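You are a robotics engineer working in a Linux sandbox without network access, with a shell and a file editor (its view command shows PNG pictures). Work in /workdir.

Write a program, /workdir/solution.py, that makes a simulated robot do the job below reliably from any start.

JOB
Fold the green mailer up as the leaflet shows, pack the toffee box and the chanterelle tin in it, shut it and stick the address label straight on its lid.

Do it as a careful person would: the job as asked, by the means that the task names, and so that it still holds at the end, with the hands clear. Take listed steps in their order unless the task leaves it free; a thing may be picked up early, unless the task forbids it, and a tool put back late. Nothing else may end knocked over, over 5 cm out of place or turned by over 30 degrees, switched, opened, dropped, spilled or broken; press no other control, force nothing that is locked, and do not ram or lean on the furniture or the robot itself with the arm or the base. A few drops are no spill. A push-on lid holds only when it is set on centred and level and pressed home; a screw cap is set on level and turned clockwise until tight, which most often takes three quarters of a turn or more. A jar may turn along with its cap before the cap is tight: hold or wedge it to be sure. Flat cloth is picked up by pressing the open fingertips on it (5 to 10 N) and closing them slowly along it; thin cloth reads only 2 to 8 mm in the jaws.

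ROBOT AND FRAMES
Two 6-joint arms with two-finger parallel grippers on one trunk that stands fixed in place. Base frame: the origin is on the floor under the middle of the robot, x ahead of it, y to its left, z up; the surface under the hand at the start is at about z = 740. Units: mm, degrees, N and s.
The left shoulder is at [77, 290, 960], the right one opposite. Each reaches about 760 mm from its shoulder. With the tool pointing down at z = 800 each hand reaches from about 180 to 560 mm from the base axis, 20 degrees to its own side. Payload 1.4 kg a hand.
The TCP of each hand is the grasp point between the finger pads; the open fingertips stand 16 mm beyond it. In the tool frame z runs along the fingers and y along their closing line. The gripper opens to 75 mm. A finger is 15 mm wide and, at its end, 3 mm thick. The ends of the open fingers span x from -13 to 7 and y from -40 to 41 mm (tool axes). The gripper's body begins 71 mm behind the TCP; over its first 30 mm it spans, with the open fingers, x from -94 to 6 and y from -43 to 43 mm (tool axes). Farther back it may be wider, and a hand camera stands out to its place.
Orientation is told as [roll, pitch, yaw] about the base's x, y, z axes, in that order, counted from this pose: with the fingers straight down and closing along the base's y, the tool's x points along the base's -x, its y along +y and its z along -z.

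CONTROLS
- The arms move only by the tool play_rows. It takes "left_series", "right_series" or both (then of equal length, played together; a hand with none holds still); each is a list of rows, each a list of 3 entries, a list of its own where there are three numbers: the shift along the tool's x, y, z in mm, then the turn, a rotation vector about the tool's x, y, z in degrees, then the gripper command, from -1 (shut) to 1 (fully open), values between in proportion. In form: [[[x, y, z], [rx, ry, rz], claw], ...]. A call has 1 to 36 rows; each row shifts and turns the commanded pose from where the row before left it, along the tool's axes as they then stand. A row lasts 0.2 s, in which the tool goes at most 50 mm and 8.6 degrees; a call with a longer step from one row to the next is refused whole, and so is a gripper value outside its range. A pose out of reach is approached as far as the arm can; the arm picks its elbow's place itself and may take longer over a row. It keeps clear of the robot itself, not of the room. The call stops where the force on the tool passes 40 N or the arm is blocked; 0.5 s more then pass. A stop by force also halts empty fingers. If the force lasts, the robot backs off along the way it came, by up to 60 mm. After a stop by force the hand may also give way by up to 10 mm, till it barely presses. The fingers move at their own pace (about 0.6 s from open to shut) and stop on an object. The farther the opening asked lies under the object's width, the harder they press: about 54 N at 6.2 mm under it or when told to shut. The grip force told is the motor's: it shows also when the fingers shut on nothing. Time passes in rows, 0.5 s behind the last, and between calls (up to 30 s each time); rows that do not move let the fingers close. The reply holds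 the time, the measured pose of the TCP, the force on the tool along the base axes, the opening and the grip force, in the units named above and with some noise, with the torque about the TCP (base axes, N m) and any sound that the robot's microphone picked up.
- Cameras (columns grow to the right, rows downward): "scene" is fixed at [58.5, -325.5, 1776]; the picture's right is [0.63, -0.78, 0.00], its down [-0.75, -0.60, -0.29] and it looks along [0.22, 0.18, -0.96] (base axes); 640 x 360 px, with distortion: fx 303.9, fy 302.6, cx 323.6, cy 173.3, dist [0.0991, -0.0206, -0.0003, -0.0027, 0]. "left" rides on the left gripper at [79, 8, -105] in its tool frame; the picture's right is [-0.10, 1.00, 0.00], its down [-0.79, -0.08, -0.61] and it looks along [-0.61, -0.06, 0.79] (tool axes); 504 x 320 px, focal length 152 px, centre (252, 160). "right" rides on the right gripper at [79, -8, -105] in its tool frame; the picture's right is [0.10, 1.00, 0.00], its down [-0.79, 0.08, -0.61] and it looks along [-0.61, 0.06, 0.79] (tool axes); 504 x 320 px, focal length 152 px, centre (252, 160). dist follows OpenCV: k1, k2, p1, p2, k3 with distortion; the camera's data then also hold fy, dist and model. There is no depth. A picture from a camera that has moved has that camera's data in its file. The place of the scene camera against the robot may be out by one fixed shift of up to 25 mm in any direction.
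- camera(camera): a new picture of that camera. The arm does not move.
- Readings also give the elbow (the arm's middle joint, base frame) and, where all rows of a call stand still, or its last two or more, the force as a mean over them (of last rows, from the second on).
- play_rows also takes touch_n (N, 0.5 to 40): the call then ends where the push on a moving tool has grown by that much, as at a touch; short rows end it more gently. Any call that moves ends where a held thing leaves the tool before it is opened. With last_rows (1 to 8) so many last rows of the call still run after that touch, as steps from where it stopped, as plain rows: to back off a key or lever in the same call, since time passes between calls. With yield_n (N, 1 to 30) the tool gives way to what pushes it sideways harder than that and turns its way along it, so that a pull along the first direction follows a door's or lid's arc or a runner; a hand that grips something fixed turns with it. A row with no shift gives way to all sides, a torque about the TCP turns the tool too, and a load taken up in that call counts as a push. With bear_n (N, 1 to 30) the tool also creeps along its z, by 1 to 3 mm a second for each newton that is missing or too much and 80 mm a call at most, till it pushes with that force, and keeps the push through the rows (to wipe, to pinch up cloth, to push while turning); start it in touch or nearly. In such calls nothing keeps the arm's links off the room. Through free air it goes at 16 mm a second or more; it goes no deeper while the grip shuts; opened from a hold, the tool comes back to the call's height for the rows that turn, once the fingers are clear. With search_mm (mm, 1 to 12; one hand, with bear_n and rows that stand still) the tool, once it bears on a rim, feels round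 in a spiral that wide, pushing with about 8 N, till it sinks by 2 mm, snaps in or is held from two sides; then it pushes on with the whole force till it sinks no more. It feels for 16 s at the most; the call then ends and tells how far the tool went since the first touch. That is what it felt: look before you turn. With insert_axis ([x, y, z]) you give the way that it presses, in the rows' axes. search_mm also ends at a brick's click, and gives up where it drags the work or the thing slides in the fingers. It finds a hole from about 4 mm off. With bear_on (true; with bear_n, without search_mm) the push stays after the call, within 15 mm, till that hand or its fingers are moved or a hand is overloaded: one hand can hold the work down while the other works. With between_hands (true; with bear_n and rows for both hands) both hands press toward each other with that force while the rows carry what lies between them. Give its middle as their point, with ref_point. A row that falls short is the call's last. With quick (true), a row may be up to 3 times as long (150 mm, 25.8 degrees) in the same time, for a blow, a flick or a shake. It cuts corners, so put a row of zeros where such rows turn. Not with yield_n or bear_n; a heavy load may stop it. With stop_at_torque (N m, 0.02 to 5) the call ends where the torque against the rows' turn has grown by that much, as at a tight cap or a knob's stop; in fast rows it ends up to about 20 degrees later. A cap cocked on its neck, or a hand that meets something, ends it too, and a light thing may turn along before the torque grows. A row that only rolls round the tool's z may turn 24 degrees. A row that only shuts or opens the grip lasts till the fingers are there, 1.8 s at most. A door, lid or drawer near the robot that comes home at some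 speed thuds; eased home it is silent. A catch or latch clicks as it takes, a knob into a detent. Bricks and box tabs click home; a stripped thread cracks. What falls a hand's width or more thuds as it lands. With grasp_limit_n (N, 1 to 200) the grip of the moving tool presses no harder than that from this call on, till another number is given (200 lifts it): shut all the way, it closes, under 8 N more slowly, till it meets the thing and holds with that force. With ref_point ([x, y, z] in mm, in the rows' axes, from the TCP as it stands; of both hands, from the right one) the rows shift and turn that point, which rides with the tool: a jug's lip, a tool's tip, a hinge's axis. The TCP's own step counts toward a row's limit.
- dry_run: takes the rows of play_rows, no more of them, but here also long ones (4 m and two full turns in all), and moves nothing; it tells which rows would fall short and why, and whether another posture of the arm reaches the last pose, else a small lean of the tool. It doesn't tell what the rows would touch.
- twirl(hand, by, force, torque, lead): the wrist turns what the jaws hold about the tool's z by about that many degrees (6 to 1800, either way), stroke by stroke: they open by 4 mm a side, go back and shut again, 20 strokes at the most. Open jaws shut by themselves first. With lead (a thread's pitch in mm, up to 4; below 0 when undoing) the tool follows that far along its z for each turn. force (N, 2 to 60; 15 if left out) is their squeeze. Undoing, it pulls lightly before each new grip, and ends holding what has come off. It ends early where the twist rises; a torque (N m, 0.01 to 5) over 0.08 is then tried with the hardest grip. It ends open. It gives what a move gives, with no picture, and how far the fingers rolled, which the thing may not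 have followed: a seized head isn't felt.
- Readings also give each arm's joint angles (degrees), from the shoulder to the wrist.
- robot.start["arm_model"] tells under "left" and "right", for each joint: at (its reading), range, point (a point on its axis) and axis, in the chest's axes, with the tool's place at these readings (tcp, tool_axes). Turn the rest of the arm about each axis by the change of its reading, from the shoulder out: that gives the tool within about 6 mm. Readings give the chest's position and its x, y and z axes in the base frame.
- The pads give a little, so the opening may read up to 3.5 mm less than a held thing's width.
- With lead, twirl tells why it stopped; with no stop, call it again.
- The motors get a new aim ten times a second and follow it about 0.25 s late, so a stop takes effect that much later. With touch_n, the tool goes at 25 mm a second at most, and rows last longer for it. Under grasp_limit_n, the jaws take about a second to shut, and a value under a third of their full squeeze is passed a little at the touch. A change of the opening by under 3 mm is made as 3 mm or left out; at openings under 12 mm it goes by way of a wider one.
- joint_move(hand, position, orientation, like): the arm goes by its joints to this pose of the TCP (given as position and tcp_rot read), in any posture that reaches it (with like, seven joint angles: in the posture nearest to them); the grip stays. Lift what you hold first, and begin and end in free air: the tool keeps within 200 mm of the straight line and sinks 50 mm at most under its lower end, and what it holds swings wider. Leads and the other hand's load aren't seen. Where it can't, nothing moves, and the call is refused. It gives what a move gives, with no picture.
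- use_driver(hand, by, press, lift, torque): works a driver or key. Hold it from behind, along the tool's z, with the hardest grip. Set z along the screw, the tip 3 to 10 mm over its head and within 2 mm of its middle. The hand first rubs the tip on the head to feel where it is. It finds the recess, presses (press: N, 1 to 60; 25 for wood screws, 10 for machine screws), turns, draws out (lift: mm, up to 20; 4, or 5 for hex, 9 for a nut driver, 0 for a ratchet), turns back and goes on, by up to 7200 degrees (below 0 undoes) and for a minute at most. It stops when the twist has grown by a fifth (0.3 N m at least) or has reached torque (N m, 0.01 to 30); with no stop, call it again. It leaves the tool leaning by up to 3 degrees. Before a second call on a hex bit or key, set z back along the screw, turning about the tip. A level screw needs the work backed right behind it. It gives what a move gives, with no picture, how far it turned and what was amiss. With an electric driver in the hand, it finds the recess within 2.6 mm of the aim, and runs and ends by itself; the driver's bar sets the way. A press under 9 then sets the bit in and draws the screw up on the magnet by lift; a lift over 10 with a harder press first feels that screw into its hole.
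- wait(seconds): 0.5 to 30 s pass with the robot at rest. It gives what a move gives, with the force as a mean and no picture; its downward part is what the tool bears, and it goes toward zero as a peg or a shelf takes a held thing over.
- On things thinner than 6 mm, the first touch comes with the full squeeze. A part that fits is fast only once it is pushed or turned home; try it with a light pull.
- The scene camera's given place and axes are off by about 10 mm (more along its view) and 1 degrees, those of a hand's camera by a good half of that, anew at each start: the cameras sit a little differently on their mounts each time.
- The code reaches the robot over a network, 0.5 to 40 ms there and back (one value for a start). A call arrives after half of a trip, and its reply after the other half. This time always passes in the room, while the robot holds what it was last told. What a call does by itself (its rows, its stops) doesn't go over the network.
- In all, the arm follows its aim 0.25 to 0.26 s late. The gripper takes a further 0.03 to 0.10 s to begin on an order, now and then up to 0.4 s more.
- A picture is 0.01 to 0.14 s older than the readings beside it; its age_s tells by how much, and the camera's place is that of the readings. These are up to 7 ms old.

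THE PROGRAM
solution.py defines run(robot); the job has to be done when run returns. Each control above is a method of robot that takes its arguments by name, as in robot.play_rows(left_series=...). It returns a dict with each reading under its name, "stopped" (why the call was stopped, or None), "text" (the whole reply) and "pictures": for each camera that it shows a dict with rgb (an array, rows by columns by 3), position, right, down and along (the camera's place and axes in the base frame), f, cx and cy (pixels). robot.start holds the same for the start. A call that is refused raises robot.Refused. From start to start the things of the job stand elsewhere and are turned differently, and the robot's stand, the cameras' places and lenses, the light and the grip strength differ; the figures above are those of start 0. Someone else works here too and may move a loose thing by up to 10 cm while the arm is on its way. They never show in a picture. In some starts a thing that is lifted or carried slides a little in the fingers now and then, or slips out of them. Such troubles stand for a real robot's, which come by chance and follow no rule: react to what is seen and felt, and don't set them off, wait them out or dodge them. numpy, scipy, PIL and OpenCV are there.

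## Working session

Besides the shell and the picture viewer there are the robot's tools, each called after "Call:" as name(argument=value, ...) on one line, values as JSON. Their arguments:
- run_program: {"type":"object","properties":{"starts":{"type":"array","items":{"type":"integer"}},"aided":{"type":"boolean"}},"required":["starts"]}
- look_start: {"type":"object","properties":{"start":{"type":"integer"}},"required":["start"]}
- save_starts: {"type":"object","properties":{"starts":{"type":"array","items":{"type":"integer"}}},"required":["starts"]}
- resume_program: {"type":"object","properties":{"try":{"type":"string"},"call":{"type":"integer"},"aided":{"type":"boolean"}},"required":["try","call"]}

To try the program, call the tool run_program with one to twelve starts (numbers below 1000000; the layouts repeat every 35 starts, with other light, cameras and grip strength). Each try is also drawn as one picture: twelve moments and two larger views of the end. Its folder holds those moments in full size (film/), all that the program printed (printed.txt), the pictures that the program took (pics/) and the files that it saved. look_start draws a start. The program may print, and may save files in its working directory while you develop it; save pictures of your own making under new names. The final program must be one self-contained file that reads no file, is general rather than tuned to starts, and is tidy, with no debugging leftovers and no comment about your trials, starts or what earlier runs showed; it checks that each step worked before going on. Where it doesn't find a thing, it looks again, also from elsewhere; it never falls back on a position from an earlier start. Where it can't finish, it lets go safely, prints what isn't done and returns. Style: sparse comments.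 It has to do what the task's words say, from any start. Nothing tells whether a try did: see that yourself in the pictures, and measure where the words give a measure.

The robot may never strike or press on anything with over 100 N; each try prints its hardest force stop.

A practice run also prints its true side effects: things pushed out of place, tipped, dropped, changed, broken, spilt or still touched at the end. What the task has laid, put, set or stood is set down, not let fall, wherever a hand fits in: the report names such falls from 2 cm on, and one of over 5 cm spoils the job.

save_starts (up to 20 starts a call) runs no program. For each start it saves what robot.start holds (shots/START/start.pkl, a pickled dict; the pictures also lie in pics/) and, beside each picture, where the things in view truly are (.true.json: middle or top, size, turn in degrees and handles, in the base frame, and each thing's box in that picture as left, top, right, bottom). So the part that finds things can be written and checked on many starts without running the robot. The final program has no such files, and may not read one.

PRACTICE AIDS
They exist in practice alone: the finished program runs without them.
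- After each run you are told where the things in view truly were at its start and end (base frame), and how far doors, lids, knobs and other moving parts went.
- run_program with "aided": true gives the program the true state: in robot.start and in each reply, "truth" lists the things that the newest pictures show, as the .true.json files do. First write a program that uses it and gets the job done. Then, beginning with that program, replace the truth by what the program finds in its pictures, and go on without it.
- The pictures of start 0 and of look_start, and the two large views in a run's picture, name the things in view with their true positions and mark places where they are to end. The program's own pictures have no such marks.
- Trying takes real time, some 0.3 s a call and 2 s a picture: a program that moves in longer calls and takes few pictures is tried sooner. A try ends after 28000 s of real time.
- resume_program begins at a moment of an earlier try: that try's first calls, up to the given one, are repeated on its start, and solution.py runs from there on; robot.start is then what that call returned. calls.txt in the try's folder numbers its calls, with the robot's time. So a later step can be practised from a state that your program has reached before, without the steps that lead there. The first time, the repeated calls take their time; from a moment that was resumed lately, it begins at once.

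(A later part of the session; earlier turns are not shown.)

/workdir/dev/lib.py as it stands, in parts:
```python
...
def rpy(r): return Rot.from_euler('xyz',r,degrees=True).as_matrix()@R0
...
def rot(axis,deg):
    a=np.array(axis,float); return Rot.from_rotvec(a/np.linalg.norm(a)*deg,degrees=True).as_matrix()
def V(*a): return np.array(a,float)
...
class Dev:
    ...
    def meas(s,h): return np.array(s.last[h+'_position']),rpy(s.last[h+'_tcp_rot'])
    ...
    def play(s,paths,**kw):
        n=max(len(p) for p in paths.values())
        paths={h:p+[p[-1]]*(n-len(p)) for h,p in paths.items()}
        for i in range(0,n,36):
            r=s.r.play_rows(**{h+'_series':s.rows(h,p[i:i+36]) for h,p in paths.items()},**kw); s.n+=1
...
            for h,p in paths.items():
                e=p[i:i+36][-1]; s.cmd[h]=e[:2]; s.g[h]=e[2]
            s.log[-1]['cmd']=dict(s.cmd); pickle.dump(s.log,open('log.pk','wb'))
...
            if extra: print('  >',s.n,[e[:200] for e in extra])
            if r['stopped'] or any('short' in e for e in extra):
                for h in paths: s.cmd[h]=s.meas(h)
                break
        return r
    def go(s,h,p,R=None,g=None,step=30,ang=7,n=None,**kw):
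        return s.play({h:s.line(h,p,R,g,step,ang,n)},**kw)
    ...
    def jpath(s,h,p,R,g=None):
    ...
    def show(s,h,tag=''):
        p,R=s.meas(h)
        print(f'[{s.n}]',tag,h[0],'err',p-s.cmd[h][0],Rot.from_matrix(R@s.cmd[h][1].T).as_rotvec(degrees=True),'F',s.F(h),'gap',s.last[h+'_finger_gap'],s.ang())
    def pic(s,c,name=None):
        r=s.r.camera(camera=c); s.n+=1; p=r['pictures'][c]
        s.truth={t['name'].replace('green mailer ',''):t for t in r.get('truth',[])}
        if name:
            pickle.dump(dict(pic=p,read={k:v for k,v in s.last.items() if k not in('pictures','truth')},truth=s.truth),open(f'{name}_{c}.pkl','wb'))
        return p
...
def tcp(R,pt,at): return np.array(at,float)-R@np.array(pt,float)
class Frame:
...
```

Call:
run_program(starts=[28], aided=true)

```text
start 28: the program ran to its end; ended at 95 s after 66 calls; force stops 0; side effects: none; picture: runs/018_start28/film.png
truly, at the start (base frame, mm): green mailer middle [390.0, -7.0, 741.0], turned -85.0 degrees; toffee box middle [438.0, 402.0, 749.0], turned 180.0 degrees; green mailer inside top [394.0, -7.0, 743.0], turned -85.0 degrees; chanterelle tin middle [559.0, 314.0, 749.0], turned 11.0 degrees; address label middle [548.0, -293.0, 815.0], turned -81.0 degrees; green mailer left inner wall middle [374.0, 183.0, 741.0], turned to 0.0 degrees (shut 90.0, open 0.0); green mailer right front ear middle [314.0, -129.0, 741.0], turned to -0.0 degrees (shut 90.0, open 0.0); green mailer left wall top middle [377.0, 150.0, 741.0], turned to 0.0 degrees (shut 90.0, open 0.0); green mailer left outer wall middle [380.0, 117.0, 741.0], turned to -0.0 degrees (shut 90.0, open 0.0); green mailer front wall middle [304.0, -14.0, 741.0], turned to 0.0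 degrees (shut 90.0, open 0.0); green mailer right outer wall middle [400.0, -131.0, 741.0], turned to -0.0 degrees (shut 90.0, open 0.0); green mailer right wall top middle [403.0, -164.0, 741.0], turned to 0.0 degrees (shut 90.0, open 0.0); green mailer left back ear middle [466.0, 115.0, 741.0], turned to 0.0 degrees (shut 90.0, open 0.0); green mailer left front ear middle [295.0, 100.0, 741.0], turned to -0.0 degrees (shut 90.0, open 0.0); green mailer right inner wall middle [406.0, -198.0, 741.0], turned to 0.0 degrees (shut 90.0, open 0.0); green mailer right back ear middle [485.0, -114.0, 741.0], turned to 0.0 degrees (shut 90.0, open 0.0)
truly, at the end (base frame, mm): green mailer middle [421.0, -4.0, 742.0], turned -84.0 degrees; toffee box middle [438.0, 402.0, 749.0], turned 180.0 degrees; green mailer inside top [425.0, -3.0, 743.0], turned -84.0 degrees; chanterelle tin middle [559.0, 314.0, 749.0], turned 11.0 degrees; address label middle [548.0, -293.0, 815.0], turned -81.0 degrees; green mailer front wall middle [335.0, -12.0, 741.0], turned to 0.0 degrees (shut 90.0, open 0.0); green mailer right front ear middle [348.0, -126.0, 742.0], turned to 0.1 degrees (shut 90.0, open 0.0); green mailer back wall middle [508.0, 5.0, 742.0], turned to -0.0 degrees (shut 90.0, open 0.0); green mailer left front ear middle [325.0, 102.0, 742.0], turned to 0.1 degrees (shut 90.0, open 0.0); green mailer left outer wall middle [409.0, 120.0, 742.0], turned to 0.0 degrees (shut 90.0, open 0.0); green mailer left back ear middle [495.0, 119.0, 742.0], turned to 0.0 degrees (shut 90.0, open 0.0); green mailer right outer wall middle [434.0, -127.0, 742.0], turned to 0.0 degrees (shut 90.0, open 0.0); green mailer right back ear middle [518.0, -110.0, 742.0], turned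 to 0.0 degrees (shut 90.0, open 0.0); green mailer left wall top middle [406.0, 153.0, 742.0], turned to 0.0 degrees (shut 90.0, open 0.0); green mailer lid middle [593.0, 13.0, 741.0], turned to 0.0 degrees (shut 90.0, open 0.0); green mailer right wall top middle [437.0, -161.0, 742.0], turned to -0.0 degrees (shut 90.0, open 0.0)
truly, parts that move: green mailer left inner wall turns from 90 (shut) to 0 (open) degrees: 0 at the start, 0 to 0 on the way, 0 at the end; green mailer right front ear turns from 90 (shut) to 0 (open) degrees: -0 at the start, -0 to 0.1 on the way, 0.1 at the end; green mailer left wall top turns from 90 (shut) to 0 (open) degrees: 0 at the start, 0 to 0 on the way, 0 at the end; green mailer left outer wall turns from 90 (shut) to 0 (open) degrees: -0 at the start, -0 to -0 on the way, 0 at the end; green mailer front wall turns from 90 (shut) to 0 (open) degrees: 0 at the start, -0.1 to 0 on the way, 0 at the end; green mailer right outer wall turns from 90 (shut) to 0 (open) degrees: -0 at the start, -0 to -0 on the way, 0 at the end; green mailer right wall top turns from 90 (shut) to 0 (open) degrees: 0 at the start, 0 to 0 on the way, -0 at the end; green mailer left back ear turns from 90 (shut) to 0 (open) degrees: 0 at the start, 0 to 0 on the way, 0 at the end
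  > 1 ['left hand out of reach, approached as far as the arm can: row 13 (row 13: the arm would meet the other arm; short by 11.0 mm and 3.0 degrees)']
  > 2 ['left hand out of reach, approached as far as the arm can: row 1 (row 1: the arm would meet the other arm; short by 21.0 mm and 0.0 degrees)']
  > 3 ['left hand out of reach, approached as far as the arm can: row 1 (row 1: the arm would meet the other arm; short by 29.0 mm and 0.0 degrees)']
[6]  l err [0. 0. 0.] [0. 0. 0.] F [-5.   4.6 -0.1] gap 38.1 M[390, -7, 741] -85 t0 
out -3 14 [-5.7  0.2  5.7] (-117,1.0|-0.1) (-107,1.7|-0.1) (-105,4.1|-0.1) (-104,8.0|-0.1) [-0.2  1.  -0.9] M[399, -6, 742] -85 t0 
out -3 28 [-6.9 -0.8  7.5] (-110,1.0|-0.1) (-96,1.7|-0.1) (-92,4.0|-0.1) (-91,7.2|-0.1) [ 0.6  1.2 -1.9] M[412, -4, 742] -85 t0 
out 3 14 [-7.2 -0.1 11.4] (-120,0.7|-0.1) (-107,1.8|-0.1) (-105,3.1|-0.1) (-104,7.3|-0.1) [ 0.1 -0.4 -1.3] M[412, -4, 742] -85 t0 
out 3 28 [-6.2 -1.8  6.5] (-108,0.9|-0.1) (-91,2.4|-0.1) (-90,3.7|-0.1) (-90,7.9|-0.1) [ 2.2  4.  -2.8] M[414, -4, 742] -85 t0 
out 8 14 [-9.6 -0.8 14.3] (-120,0.5|-0.1) (-105,1.7|-0.1) (-104,3.8|-0.1) (-104,6.0|-0.1) [ 1.5  1.3 -2.2] M[414, -4, 742] -85 t0 
out 8 28 [-11.6   1.9  19.2] (-119,-0.0|-0.1) (-115,0.7|-0.1) (-92,3.0|-0.1) (-91,7.1|-0.1) [ 0.7  1.1 -0.9] M[414, -4, 742] -85 t0 
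in 5 14 [-7.7 -2.9  7.3] (-120,1.3|-0.1) (-116,2.3|-0.1) (-106,3.3|-0.1) (-104,7.9|-0.1) [ 2.5  3.4 -0.9] M[414, -4, 742] -85 t0 
in 5 28 [-6.9 -1.4  6.8] (-108,1.5|0.0) (-98,2.0|0.0) (-92,3.5|0.0) (-90,6.5|0.0) [-0.7 -0.3 -0.4] M[421, -4, 742] -84 t0 
in 10 14 [-7.1 -0.7 10.5] (-122,1.2|0.0) (-121,1.8|0.0) (-106,2.7|0.0) (-104,6.7|0.0) [ 0.1 -0.4 -1.4] M[421, -4, 742] -84 t0 
in 10 28 [-9.8  1.1 11.5] (-119,1.0|0.0) (-107,1.9|0.0) (-93,2.3|0.0) (-90,6.0|0.0) [ 0.3  1.4 -1.6] M[421, -4, 742] -84 t0
```

```bash
cd /workdir; python3 dev/view.py last 1.3 2 'a_scene' 'film/03*'; python3 - <<'E'
import pickle
l=pickle.load(open('/workdir/runs/018_start28/log.pk','rb'))[0]
print({k:v for k,v in l.items() if 'position' in k or 'rot' in k or 'angles' in k})
E
```

```text
/workdir/runs/018_start28 2 (520, 1664, 3)
{'left_position': [446.6, 20.3, 857.5], 'left_tcp_rot': [-0.1, 0.3, -75.7], 'left_joint angles': [39.1, 67.0, 0.0, 28.9, 84.4, 90.1, -36.6], 'right_position': [261.6, -47.5, 830.1], 'right_tcp_rot': [0.0, 0.1, 87.8], 'right_joint angles': [55.6, 27.2, 0.0, 106.2, 46.7, 90.0, -32.2], 'chest position': [-0.1, 0.2, 959.9]}
```

View /tmp/a.png

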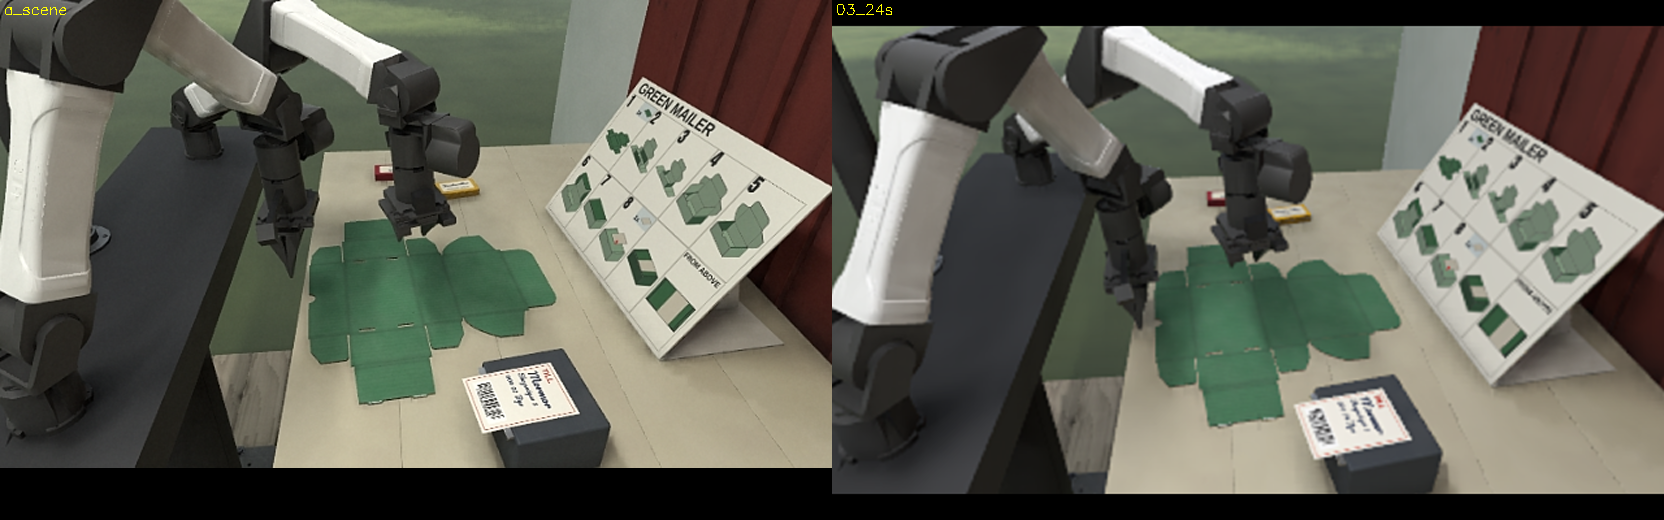

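```bash
cd /workdir
python3 - <<'E'
s=open('dev/lib.py').read()
s=s.replace("""                for h in paths: s.cmd[h]=s.meas(h)
""","""                for h in paths: s.cmd[h]=s.meas(h)
                if not r['stopped'] and not getattr(s,'lax',0): raise RuntimeError('short')
""")
open('dev/lib.py','w').write(s)
E
cat > solution.py <<'E'
exec(open('/workdir/dev/lib.py').read())
def run(robot):
    d=Dev(robot); M=Frame((448,16),-179.4); h='left'
    O=lambda a: M.R@rot([0,1,0],a-2.3)@rpy([0,0,90])
    A=lambda gap: V(1.5,-gap/2-1.2,16)
    P=lambda x,z,a,gap=75,g=1:(tcp(O(a),A(gap),M.P(x,-30,z)),O(a),g)
    d.play({h:d.jpath(h,*P(-48,60,0)),'right':d.jpath('right',M.P(120,-30,150),rpy([30,0,0]),1)})
    d.go(h,*P(-48,10,0));d.go(h,*P(-48,-10,0),n=4); d.pic(h,'a');d.show(h)
    d.play({h:[P(-48,-10,0,g=-1)]*8},grasp_limit_n=8); d.show(h);gap=d.last[h+'_finger_gap']; print(d.last[h+'_grasp_force'])
    for a in (3,6,10,15,20,30,40):
        d.go(h,*P(-51,-10,a,gap,-1),n=4); d.show(h,a)
    d.pic(h,'b');d.pic('scene','b')
    d.play({h:[P(-51,-10,a,gap,1)]*4}); d.show(h,'open')
    d.go(h,*P(-51,60,a,gap,1)); d.show(h,'up')
E
```

```text
(no output)
```

Call:
run_program(starts=[10], aided=true)

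```text
start 10: the program crashed; ended at 25 s after 16 calls; force stops 0; side effects: parcel is still touched; picture: runs/019_start10/film.png
truly, at the start (base frame, mm): green mailer middle [448.0, 16.0, 741.0], turned -179.0 degrees; toffee box middle [595.0, 214.0, 749.0], turned -37.0 degrees; green mailer inside top [448.0, 12.0, 743.0], turned -179.0 degrees; chanterelle tin middle [458.0, 313.0, 749.0], turned -46.0 degrees; address label middle [569.0, -438.0, 815.0], turned -77.0 degrees; green mailer right back ear middle [334.0, -70.0, 741.0], turned to 0.0 degrees (shut 90.0, open 0.0); green mailer right lid wing middle [345.0, -158.0, 741.0], turned to 0.0 degrees (shut 90.0, open 0.0); green mailer right outer wall middle [324.0, 15.0, 741.0], turned to -0.0 degrees (shut 90.0, open 0.0); green mailer right wall top middle [290.0, 15.0, 741.0], turned to -0.0 degrees (shut 90.0, open 0.0); green mailer right inner wall middle [256.0, 14.0, 741.0], turned to -0.0 degrees (shut 90.0, open 0.0); green mailer back wall middle [448.0, -71.0, 741.0], turned to -0.0 degrees (shut 90.0, open 0.0); green mailer lid middle [449.0, -156.0, 741.0], turned to -0.0 degrees (shut 90.0, open 0.0); green mailer right front ear middle [332.0, 101.0, 741.0], turned to -0.0 degrees (shut 90.0, open 0.0); green mailer tuck flap middle [450.0, -238.0, 741.0], turned to -0.0 degrees (shut 90.0, open 0.0); green mailer front wall middle [447.0, 103.0, 741.0], turned to 0.0 degrees (shut 90.0, open 0.0); green mailer left lid wing middle [554.0, -156.0, 741.0], turned to 0.0 degrees (shut 90.0, open 0.0)
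truly, at the end (base frame, mm): green mailer middle [443.0, 30.0, 741.0], turned -179.0 degrees; toffee box middle [595.0, 214.0, 749.0], turned -37.0 degrees; green mailer inside top [443.0, 26.0, 743.0], turned -179.0 degrees; chanterelle tin middle [458.0, 313.0, 749.0], turned -46.0 degrees; address label middle [569.0, -438.0, 815.0], turned -77.0 degrees; green mailer front wall middle [442.0, 117.0, 742.0], turned to 0.1 degrees (shut 90.0, open 0.0); green mailer right front ear middle [327.0, 114.0, 742.0], turned to 0.0 degrees (shut 90.0, open 0.0); green mailer right outer wall middle [319.0, 29.0, 742.0], turned to 0.0 degrees (shut 90.0, open 0.0); green mailer left front ear middle [556.0, 117.0, 742.0], turned to 0.4 degrees (shut 90.0, open 0.0); green mailer right wall top middle [285.0, 28.0, 742.0], turned to -0.0 degrees (shut 90.0, open 0.0); green mailer lid middle [445.0, -142.0, 742.0], turned to 0.0 degrees (shut 90.0, open 0.0); green mailer back wall middle [444.0, -57.0, 742.0], turned to -0.0 degrees (shut 90.0, open 0.0); green mailer left outer wall middle [567.0, 32.0, 742.0], turned to 0.1 degrees (shut 90.0, open 0.0); green mailer right lid wing middle [340.0, -144.0, 742.0], turned to 0.0 degrees (shut 90.0, open 0.0); green mailer right back ear middle [329.0, -57.0, 742.0], turned to 0.0 degrees (shut 90.0, open 0.0); green mailer right inner wall middle [251.0, 28.0, 742.0], turned to -0.0 degrees (shut 90.0, open 0.0)
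truly, parts that move: green mailer right back ear turns from 90 (shut) to 0 (open) degrees: 0 at the start, 0 to 0 on the way, 0 at the end; green mailer right lid wing turns from 90 (shut) to 0 (open) degrees: 0 at the start, 0 to 0 on the way, 0 at the end; green mailer right outer wall turns from 90 (shut) to 0 (open) degrees: -0 at the start, -0 to 0.1 on the way, 0 at the end; green mailer right wall top turns from 90 (shut) to 0 (open) degrees: -0 at the start, -0 to -0 on the way, -0 at the end; green mailer right inner wall turns from 90 (shut) to 0 (open) degrees: -0 at the start, -0 to -0 on the way, -0 at the end; green mailer back wall turns from 90 (shut) to 0 (open) degrees: -0 at the start, -0 to -0 on the way, -0 at the end; green mailer lid turns from 90 (shut) to 0 (open) degrees: -0 at the start, -0 to -0 on the way, 0 at the end; green mailer right front ear turns from 90 (shut) to 0 (open) degrees: -0 at the start, -0 to -0 on the way, 0 at the end
[4]  l err [-0.8  2.9 10.8] [0.4 0.1 0.1] F [ 4.3 -0.9 20.7] gap 74.9 M[448, 16, 742] -179 t0 
[5]  l err [-1.8  3.3 10.5] [ 0.3  0.2 -0.1] F [ 3.1  1.8 22.2] gap 64.9 M[447, 22, 742] -180 t0 
6.5
[6] 3 l err [-1.5  5.1 10.6] [-0.   0.8 -0.3] F [ 0.3  5.8 20.3] gap 64.7 M[447, 21, 741] -180 t0 fw=3
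[7] 6 l err [-1.9  5.4 11. ] [ 0.2  0.7 -0.4] F [ 4.1  3.2 18.7] gap 62.1 M[447, 21, 741] -180 t0 fw=6
[8] 10 l err [-1.5  5.2 11.5] [ 0.6  0.9 -0.5] F [ 1.   4.4 20.3] gap 62.0 M[447, 21, 741] -180 t0 fw=11
[9] 15 l err [-1.3  0.4 10.5] [ 0.1  0.3 -0.7] F [ 0.2  1.2 17. ] gap 46.8 M[447, 22, 741] -180 t0 
[10] 20 l err [ 0.  -2.9  6.9] [-1.  -0.1 -0.1] F [ 4.  -3.7 10.8] gap 21.6 M[447, 26, 742] -180 t0 
[11] 30 l err [-0.1 -0.6  2. ] [-0.1 -0.  -0.1] F [ 6.7 -5.5  3.8] gap 0.0 M[445, 32, 742] -180 t0 
[12] 40 l err [-2.4  5.8 -1.1] [-5.  -0.2 -0.4] F [ 1.8 -3.5  1.7] gap 0.0 M[444, 35, 742] -180 t0 
[15] open l err [-4.4 26.4 18.7] [ 1.1  1.7 -3.2] F [ 4.3  1.  12.6] gap 73.9 M[443, 32, 742] -180 t0 
  > 16 ['left hand out of reach, approached as far as the arm can: row 2 (row 2: joint 4 at its end (1 is at the shoulder); short by 24.0 mm and 0.0 degrees)']
Traceback (most recent call last):
  File "solution.py", line 14, in run
    d.go(h,*P(-51,60,a,gap,1)); d.show(h,'up')
    ~~~~^^^^^^^^^^^^^^^^^^^^^^
  File "<string>", line 50, in go
  File "<string>", line 46, in play
RuntimeError: short
```

```bash
cd /workdir; python3 dev/view.py last 1 3 '?_*'
```

```text
/workdir/runs/019_start10 3 (360, 1920, 3)
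```

View /tmp/a.png

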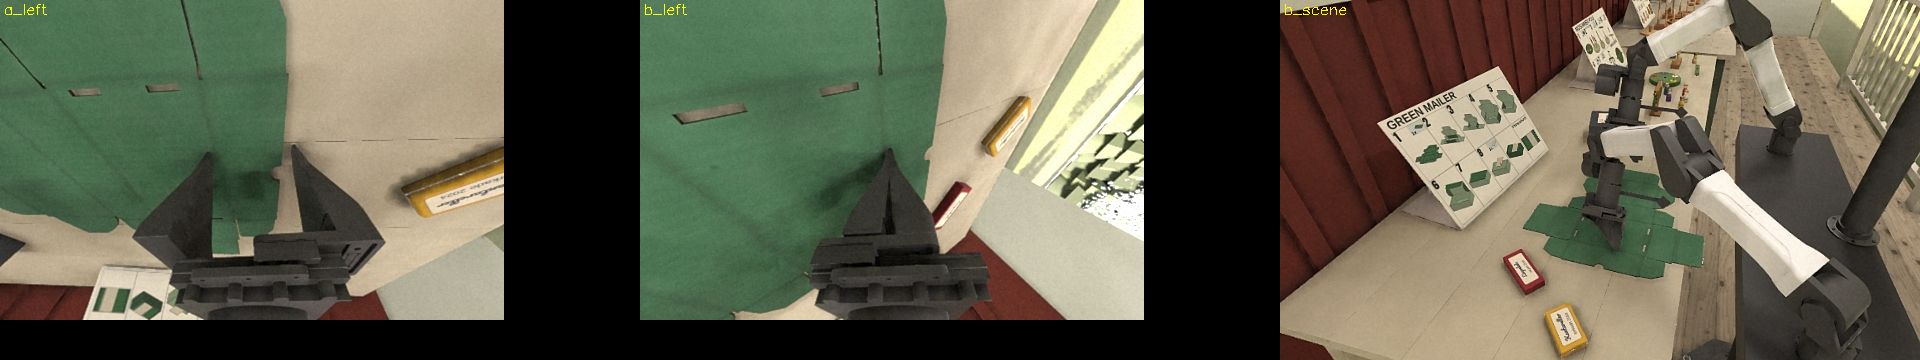

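```bash
cd /workdir; ls; ls dev runs; cat dev/lib.py; cat solution.py
```

```text
dev
pics
runs
shots
solution.py
start0
dev:
kin.py
lib.py
view.py

runs:
004_start16
005_start0
006_start0
007_start28
008_start28
009_start28
010_start28
011_start28
012_start28
013_start28
014_start28
015_start28
016_start28
017_start28
018_start28
019_start10
import numpy as np, pickle, os, time
from scipy.spatial.transform import Rotation as Rot, Slerp
np.set_printoptions(precision=1,suppress=True,linewidth=160)
R0=np.diag([-1.,1,-1])
def rpy(r): return Rot.from_euler('xyz',r,degrees=True).as_matrix()@R0
def to_rpy(R): return Rot.from_matrix(R@R0).as_euler('xyz',degrees=True)
def rot(axis,deg):
    a=np.array(axis,float); return Rot.from_rotvec(a/np.linalg.norm(a)*deg,degrees=True).as_matrix()
def V(*a): return np.array(a,float)
exec(open('/workdir/dev/kin.py').read())
class Dev:
    def __init__(s,robot):
        s.r=robot; s.last=robot.start; s.log=[]
        s.cmd={h:s.meas(h) for h in ('left','right')}
        s.g={h:s.last[h+'_finger_gap']/37.5-1 for h in ('left','right')}
        s.g={h:float(np.clip(v,-1,1)) for h,v in s.g.items()}
        s.n=0
        st=robot.start if 'arm_model' in robot.start else pickle.load(open('/workdir/shots/28/start.pkl','rb'))
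        s.kin={h:Kin(st,h) for h in ('left','right')}
    def meas(s,h): return np.array(s.last[h+'_position']),rpy(s.last[h+'_tcp_rot'])
    def F(s,h): return np.array(s.last[h+'_contact_force'])
    def rows(s,h,path,start=None):
        p,R=start or s.cmd[h]; out=[]
        for q,Q,g in path:
            out.append([[float(v) for v in R.T@(q-p)],[float(v) for v in Rot.from_matrix(R.T@Q).as_rotvec(degrees=True)],float(g)])
            p,R=q,Q
        return out
    def line(s,h,p,R=None,g=None,step=30,ang=7,n=None,start=None):
        p0,Ra=start or s.cmd[h]; p=np.array(p,float); R=Ra if R is None else R; g=s.g[h] if g is None else g
        rv=Rot.from_matrix(Ra.T@R).as_rotvec(degrees=True)
        n=n or int(max(np.linalg.norm(p-p0)/step,np.linalg.norm(rv)/ang))+1
        return [(p0+(p-p0)*i/n,Ra@Rot.from_rotvec(rv*i/n,degrees=True).as_matrix(),g) for i in range(1,n+1)]
    def play(s,paths,**kw):
        n=max(len(p) for p in paths.values())
        paths={h:p+[p[-1]]*(n-len(p)) for h,p in paths.items()}
        for i in range(0,n,36):
            r=s.r.play_rows(**{h+'_series':s.rows(h,p[i:i+36]) for h,p in paths.items()},**kw); s.n+=1
            s.last=r; s.log.append({k:v for k,v in r.items() if k not in('pictures','truth','text')})
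            for h,p in paths.items():
                e=p[i:i+36][-1]; s.cmd[h]=e[:2]; s.g[h]=e[2]
            s.log[-1]['cmd']=dict(s.cmd); pickle.dump(s.log,open('log.pk','wb'))
            extra=[l for l in r['text'].split('\n') if not l.startswith(('clock','left_','right_','chest','left joints','right joints','stops so far'))]
            if extra: print('  >',s.n,[e[:200] for e in extra])
            if r['stopped'] or any('short' in e for e in extra):
                for h in paths: s.cmd[h]=s.meas(h)
                if not r['stopped'] and not getattr(s,'lax',0): raise RuntimeError('short')
                break
        return r
    def go(s,h,p,R=None,g=None,step=30,ang=7,n=None,**kw):
        return s.play({h:s.line(h,p,R,g,step,ang,n)},**kw)
    def q(s,h): return np.radians(np.array(s.last[h+'_joint angles'])[[0,1,3,4,5,6]])
    def jpath(s,h,p,R,g=None):
        k=s.kin[h];g=s.g[h] if g is None else g;p=np.array(p,float)
        q0,_,_=k.ik(*s.cmd[h],s.q(h));q1,m,j=k.ik(p,R)
        if m<1: print('  unreachable',h,p,to_rpy(R),m,j)
        n=2
        while True:
            P=[k.fk(q0+(q1-q0)*i/n) for i in range(n+1)]
            if all(np.linalg.norm(a[0]-b[0])<35 and Rot.from_matrix(a[1].T@b[1]).magnitude()<0.13 for a,b in zip(P,P[1:])): break
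            n+=1+n//5
        return [(a,b,g) for a,b in P[1:-1]]+[(p,R,g)]
    def jgo(s,h,p,R,g=None): return s.play({h:s.jpath(h,p,R,g)})
    def show(s,h,tag=''):
        p,R=s.meas(h)
        print(f'[{s.n}]',tag,h[0],'err',p-s.cmd[h][0],Rot.from_matrix(R@s.cmd[h][1].T).as_rotvec(degrees=True),'F',s.F(h),'gap',s.last[h+'_finger_gap'],s.ang())
    def pic(s,c,name=None):
        r=s.r.camera(camera=c); s.n+=1; p=r['pictures'][c]
        s.truth={t['name'].replace('green mailer ',''):t for t in r.get('truth',[])}
        if name:
            pickle.dump(dict(pic=p,read={k:v for k,v in s.last.items() if k not in('pictures','truth')},truth=s.truth),open(f'{name}_{c}.pkl','wb'))
        return p
    def angles(s,t=None): print('   ',s.ang(t))
    def ang(s,t=None):
        t=t or {t['name'].replace('green mailer ',''):t for t in s.last.get('truth',[])}
        m=t.get('green mailer',{})
        ab=lambda k:''.join(w[0] for w in k.split())
        return (f"M{[int(v) for v in m['centre']]} {m['yaw']:.0f} t{m['tilt']} " if m else '')+' '.join(f"{ab(k)}={v['now']:.0f}" for k,v in sorted(t.items()) if 'now' in v and abs(v['now'])>0.5)
def tcp(R,pt,at): return np.array(at,float)-R@np.array(pt,float)
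class Frame:
    def __init__(s,c,yaw): s.c=V(c[0],c[1],740); s.R=rot([0,0,1],yaw+90)
    def P(s,*a): return s.c+s.R@V(*a)
    def O(s,r): return s.R@rpy(r)
def land(d,h,press=4,depth=30,verbose=False):
    p=d.cmd[h][0].copy()
    for i in range(int(depth/3)):
        p=p-[0,0,3]; d.play({h:d.line(h,p,n=1)})
        lag=d.meas(h)[0][2]-p[2]
        if verbose: d.show(h,'land')
        if lag>press: break
    return d.meas(h)[0][2]
def T(d): return {''.join(w[0] for w in t['name'].replace('green mailer ','').split()):t.get('now') for t in d.last.get('truth',[])}
exec(open('/workdir/dev/lib.py').read())
def run(robot):
    d=Dev(robot); M=Frame((448,16),-179.4); h='left'
    O=lambda a: M.R@rot([0,1,0],a-2.3)@rpy([0,0,90])
    A=lambda gap: V(1.5,-gap/2-1.2,16)
    P=lambda x,z,a,gap=75,g=1:(tcp(O(a),A(gap),M.P(x,-30,z)),O(a),g)
    d.play({h:d.jpath(h,*P(-48,60,0)),'right':d.jpath('right',M.P(120,-30,150),rpy([30,0,0]),1)})
    d.go(h,*P(-48,10,0));d.go(h,*P(-48,-10,0),n=4); d.pic(h,'a');d.show(h)
    d.play({h:[P(-48,-10,0,g=-1)]*8},grasp_limit_n=8); d.show(h);gap=d.last[h+'_finger_gap']; print(d.last[h+'_grasp_force'])
    for a in (3,6,10,15,20,30,40):
        d.go(h,*P(-51,-10,a,gap,-1),n=4); d.show(h,a)
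    d.pic(h,'b');d.pic('scene','b')
    d.play({h:[P(-51,-10,a,gap,1)]*4}); d.show(h,'open')
    d.go(h,*P(-51,60,a,gap,1)); d.show(h,'up')
```

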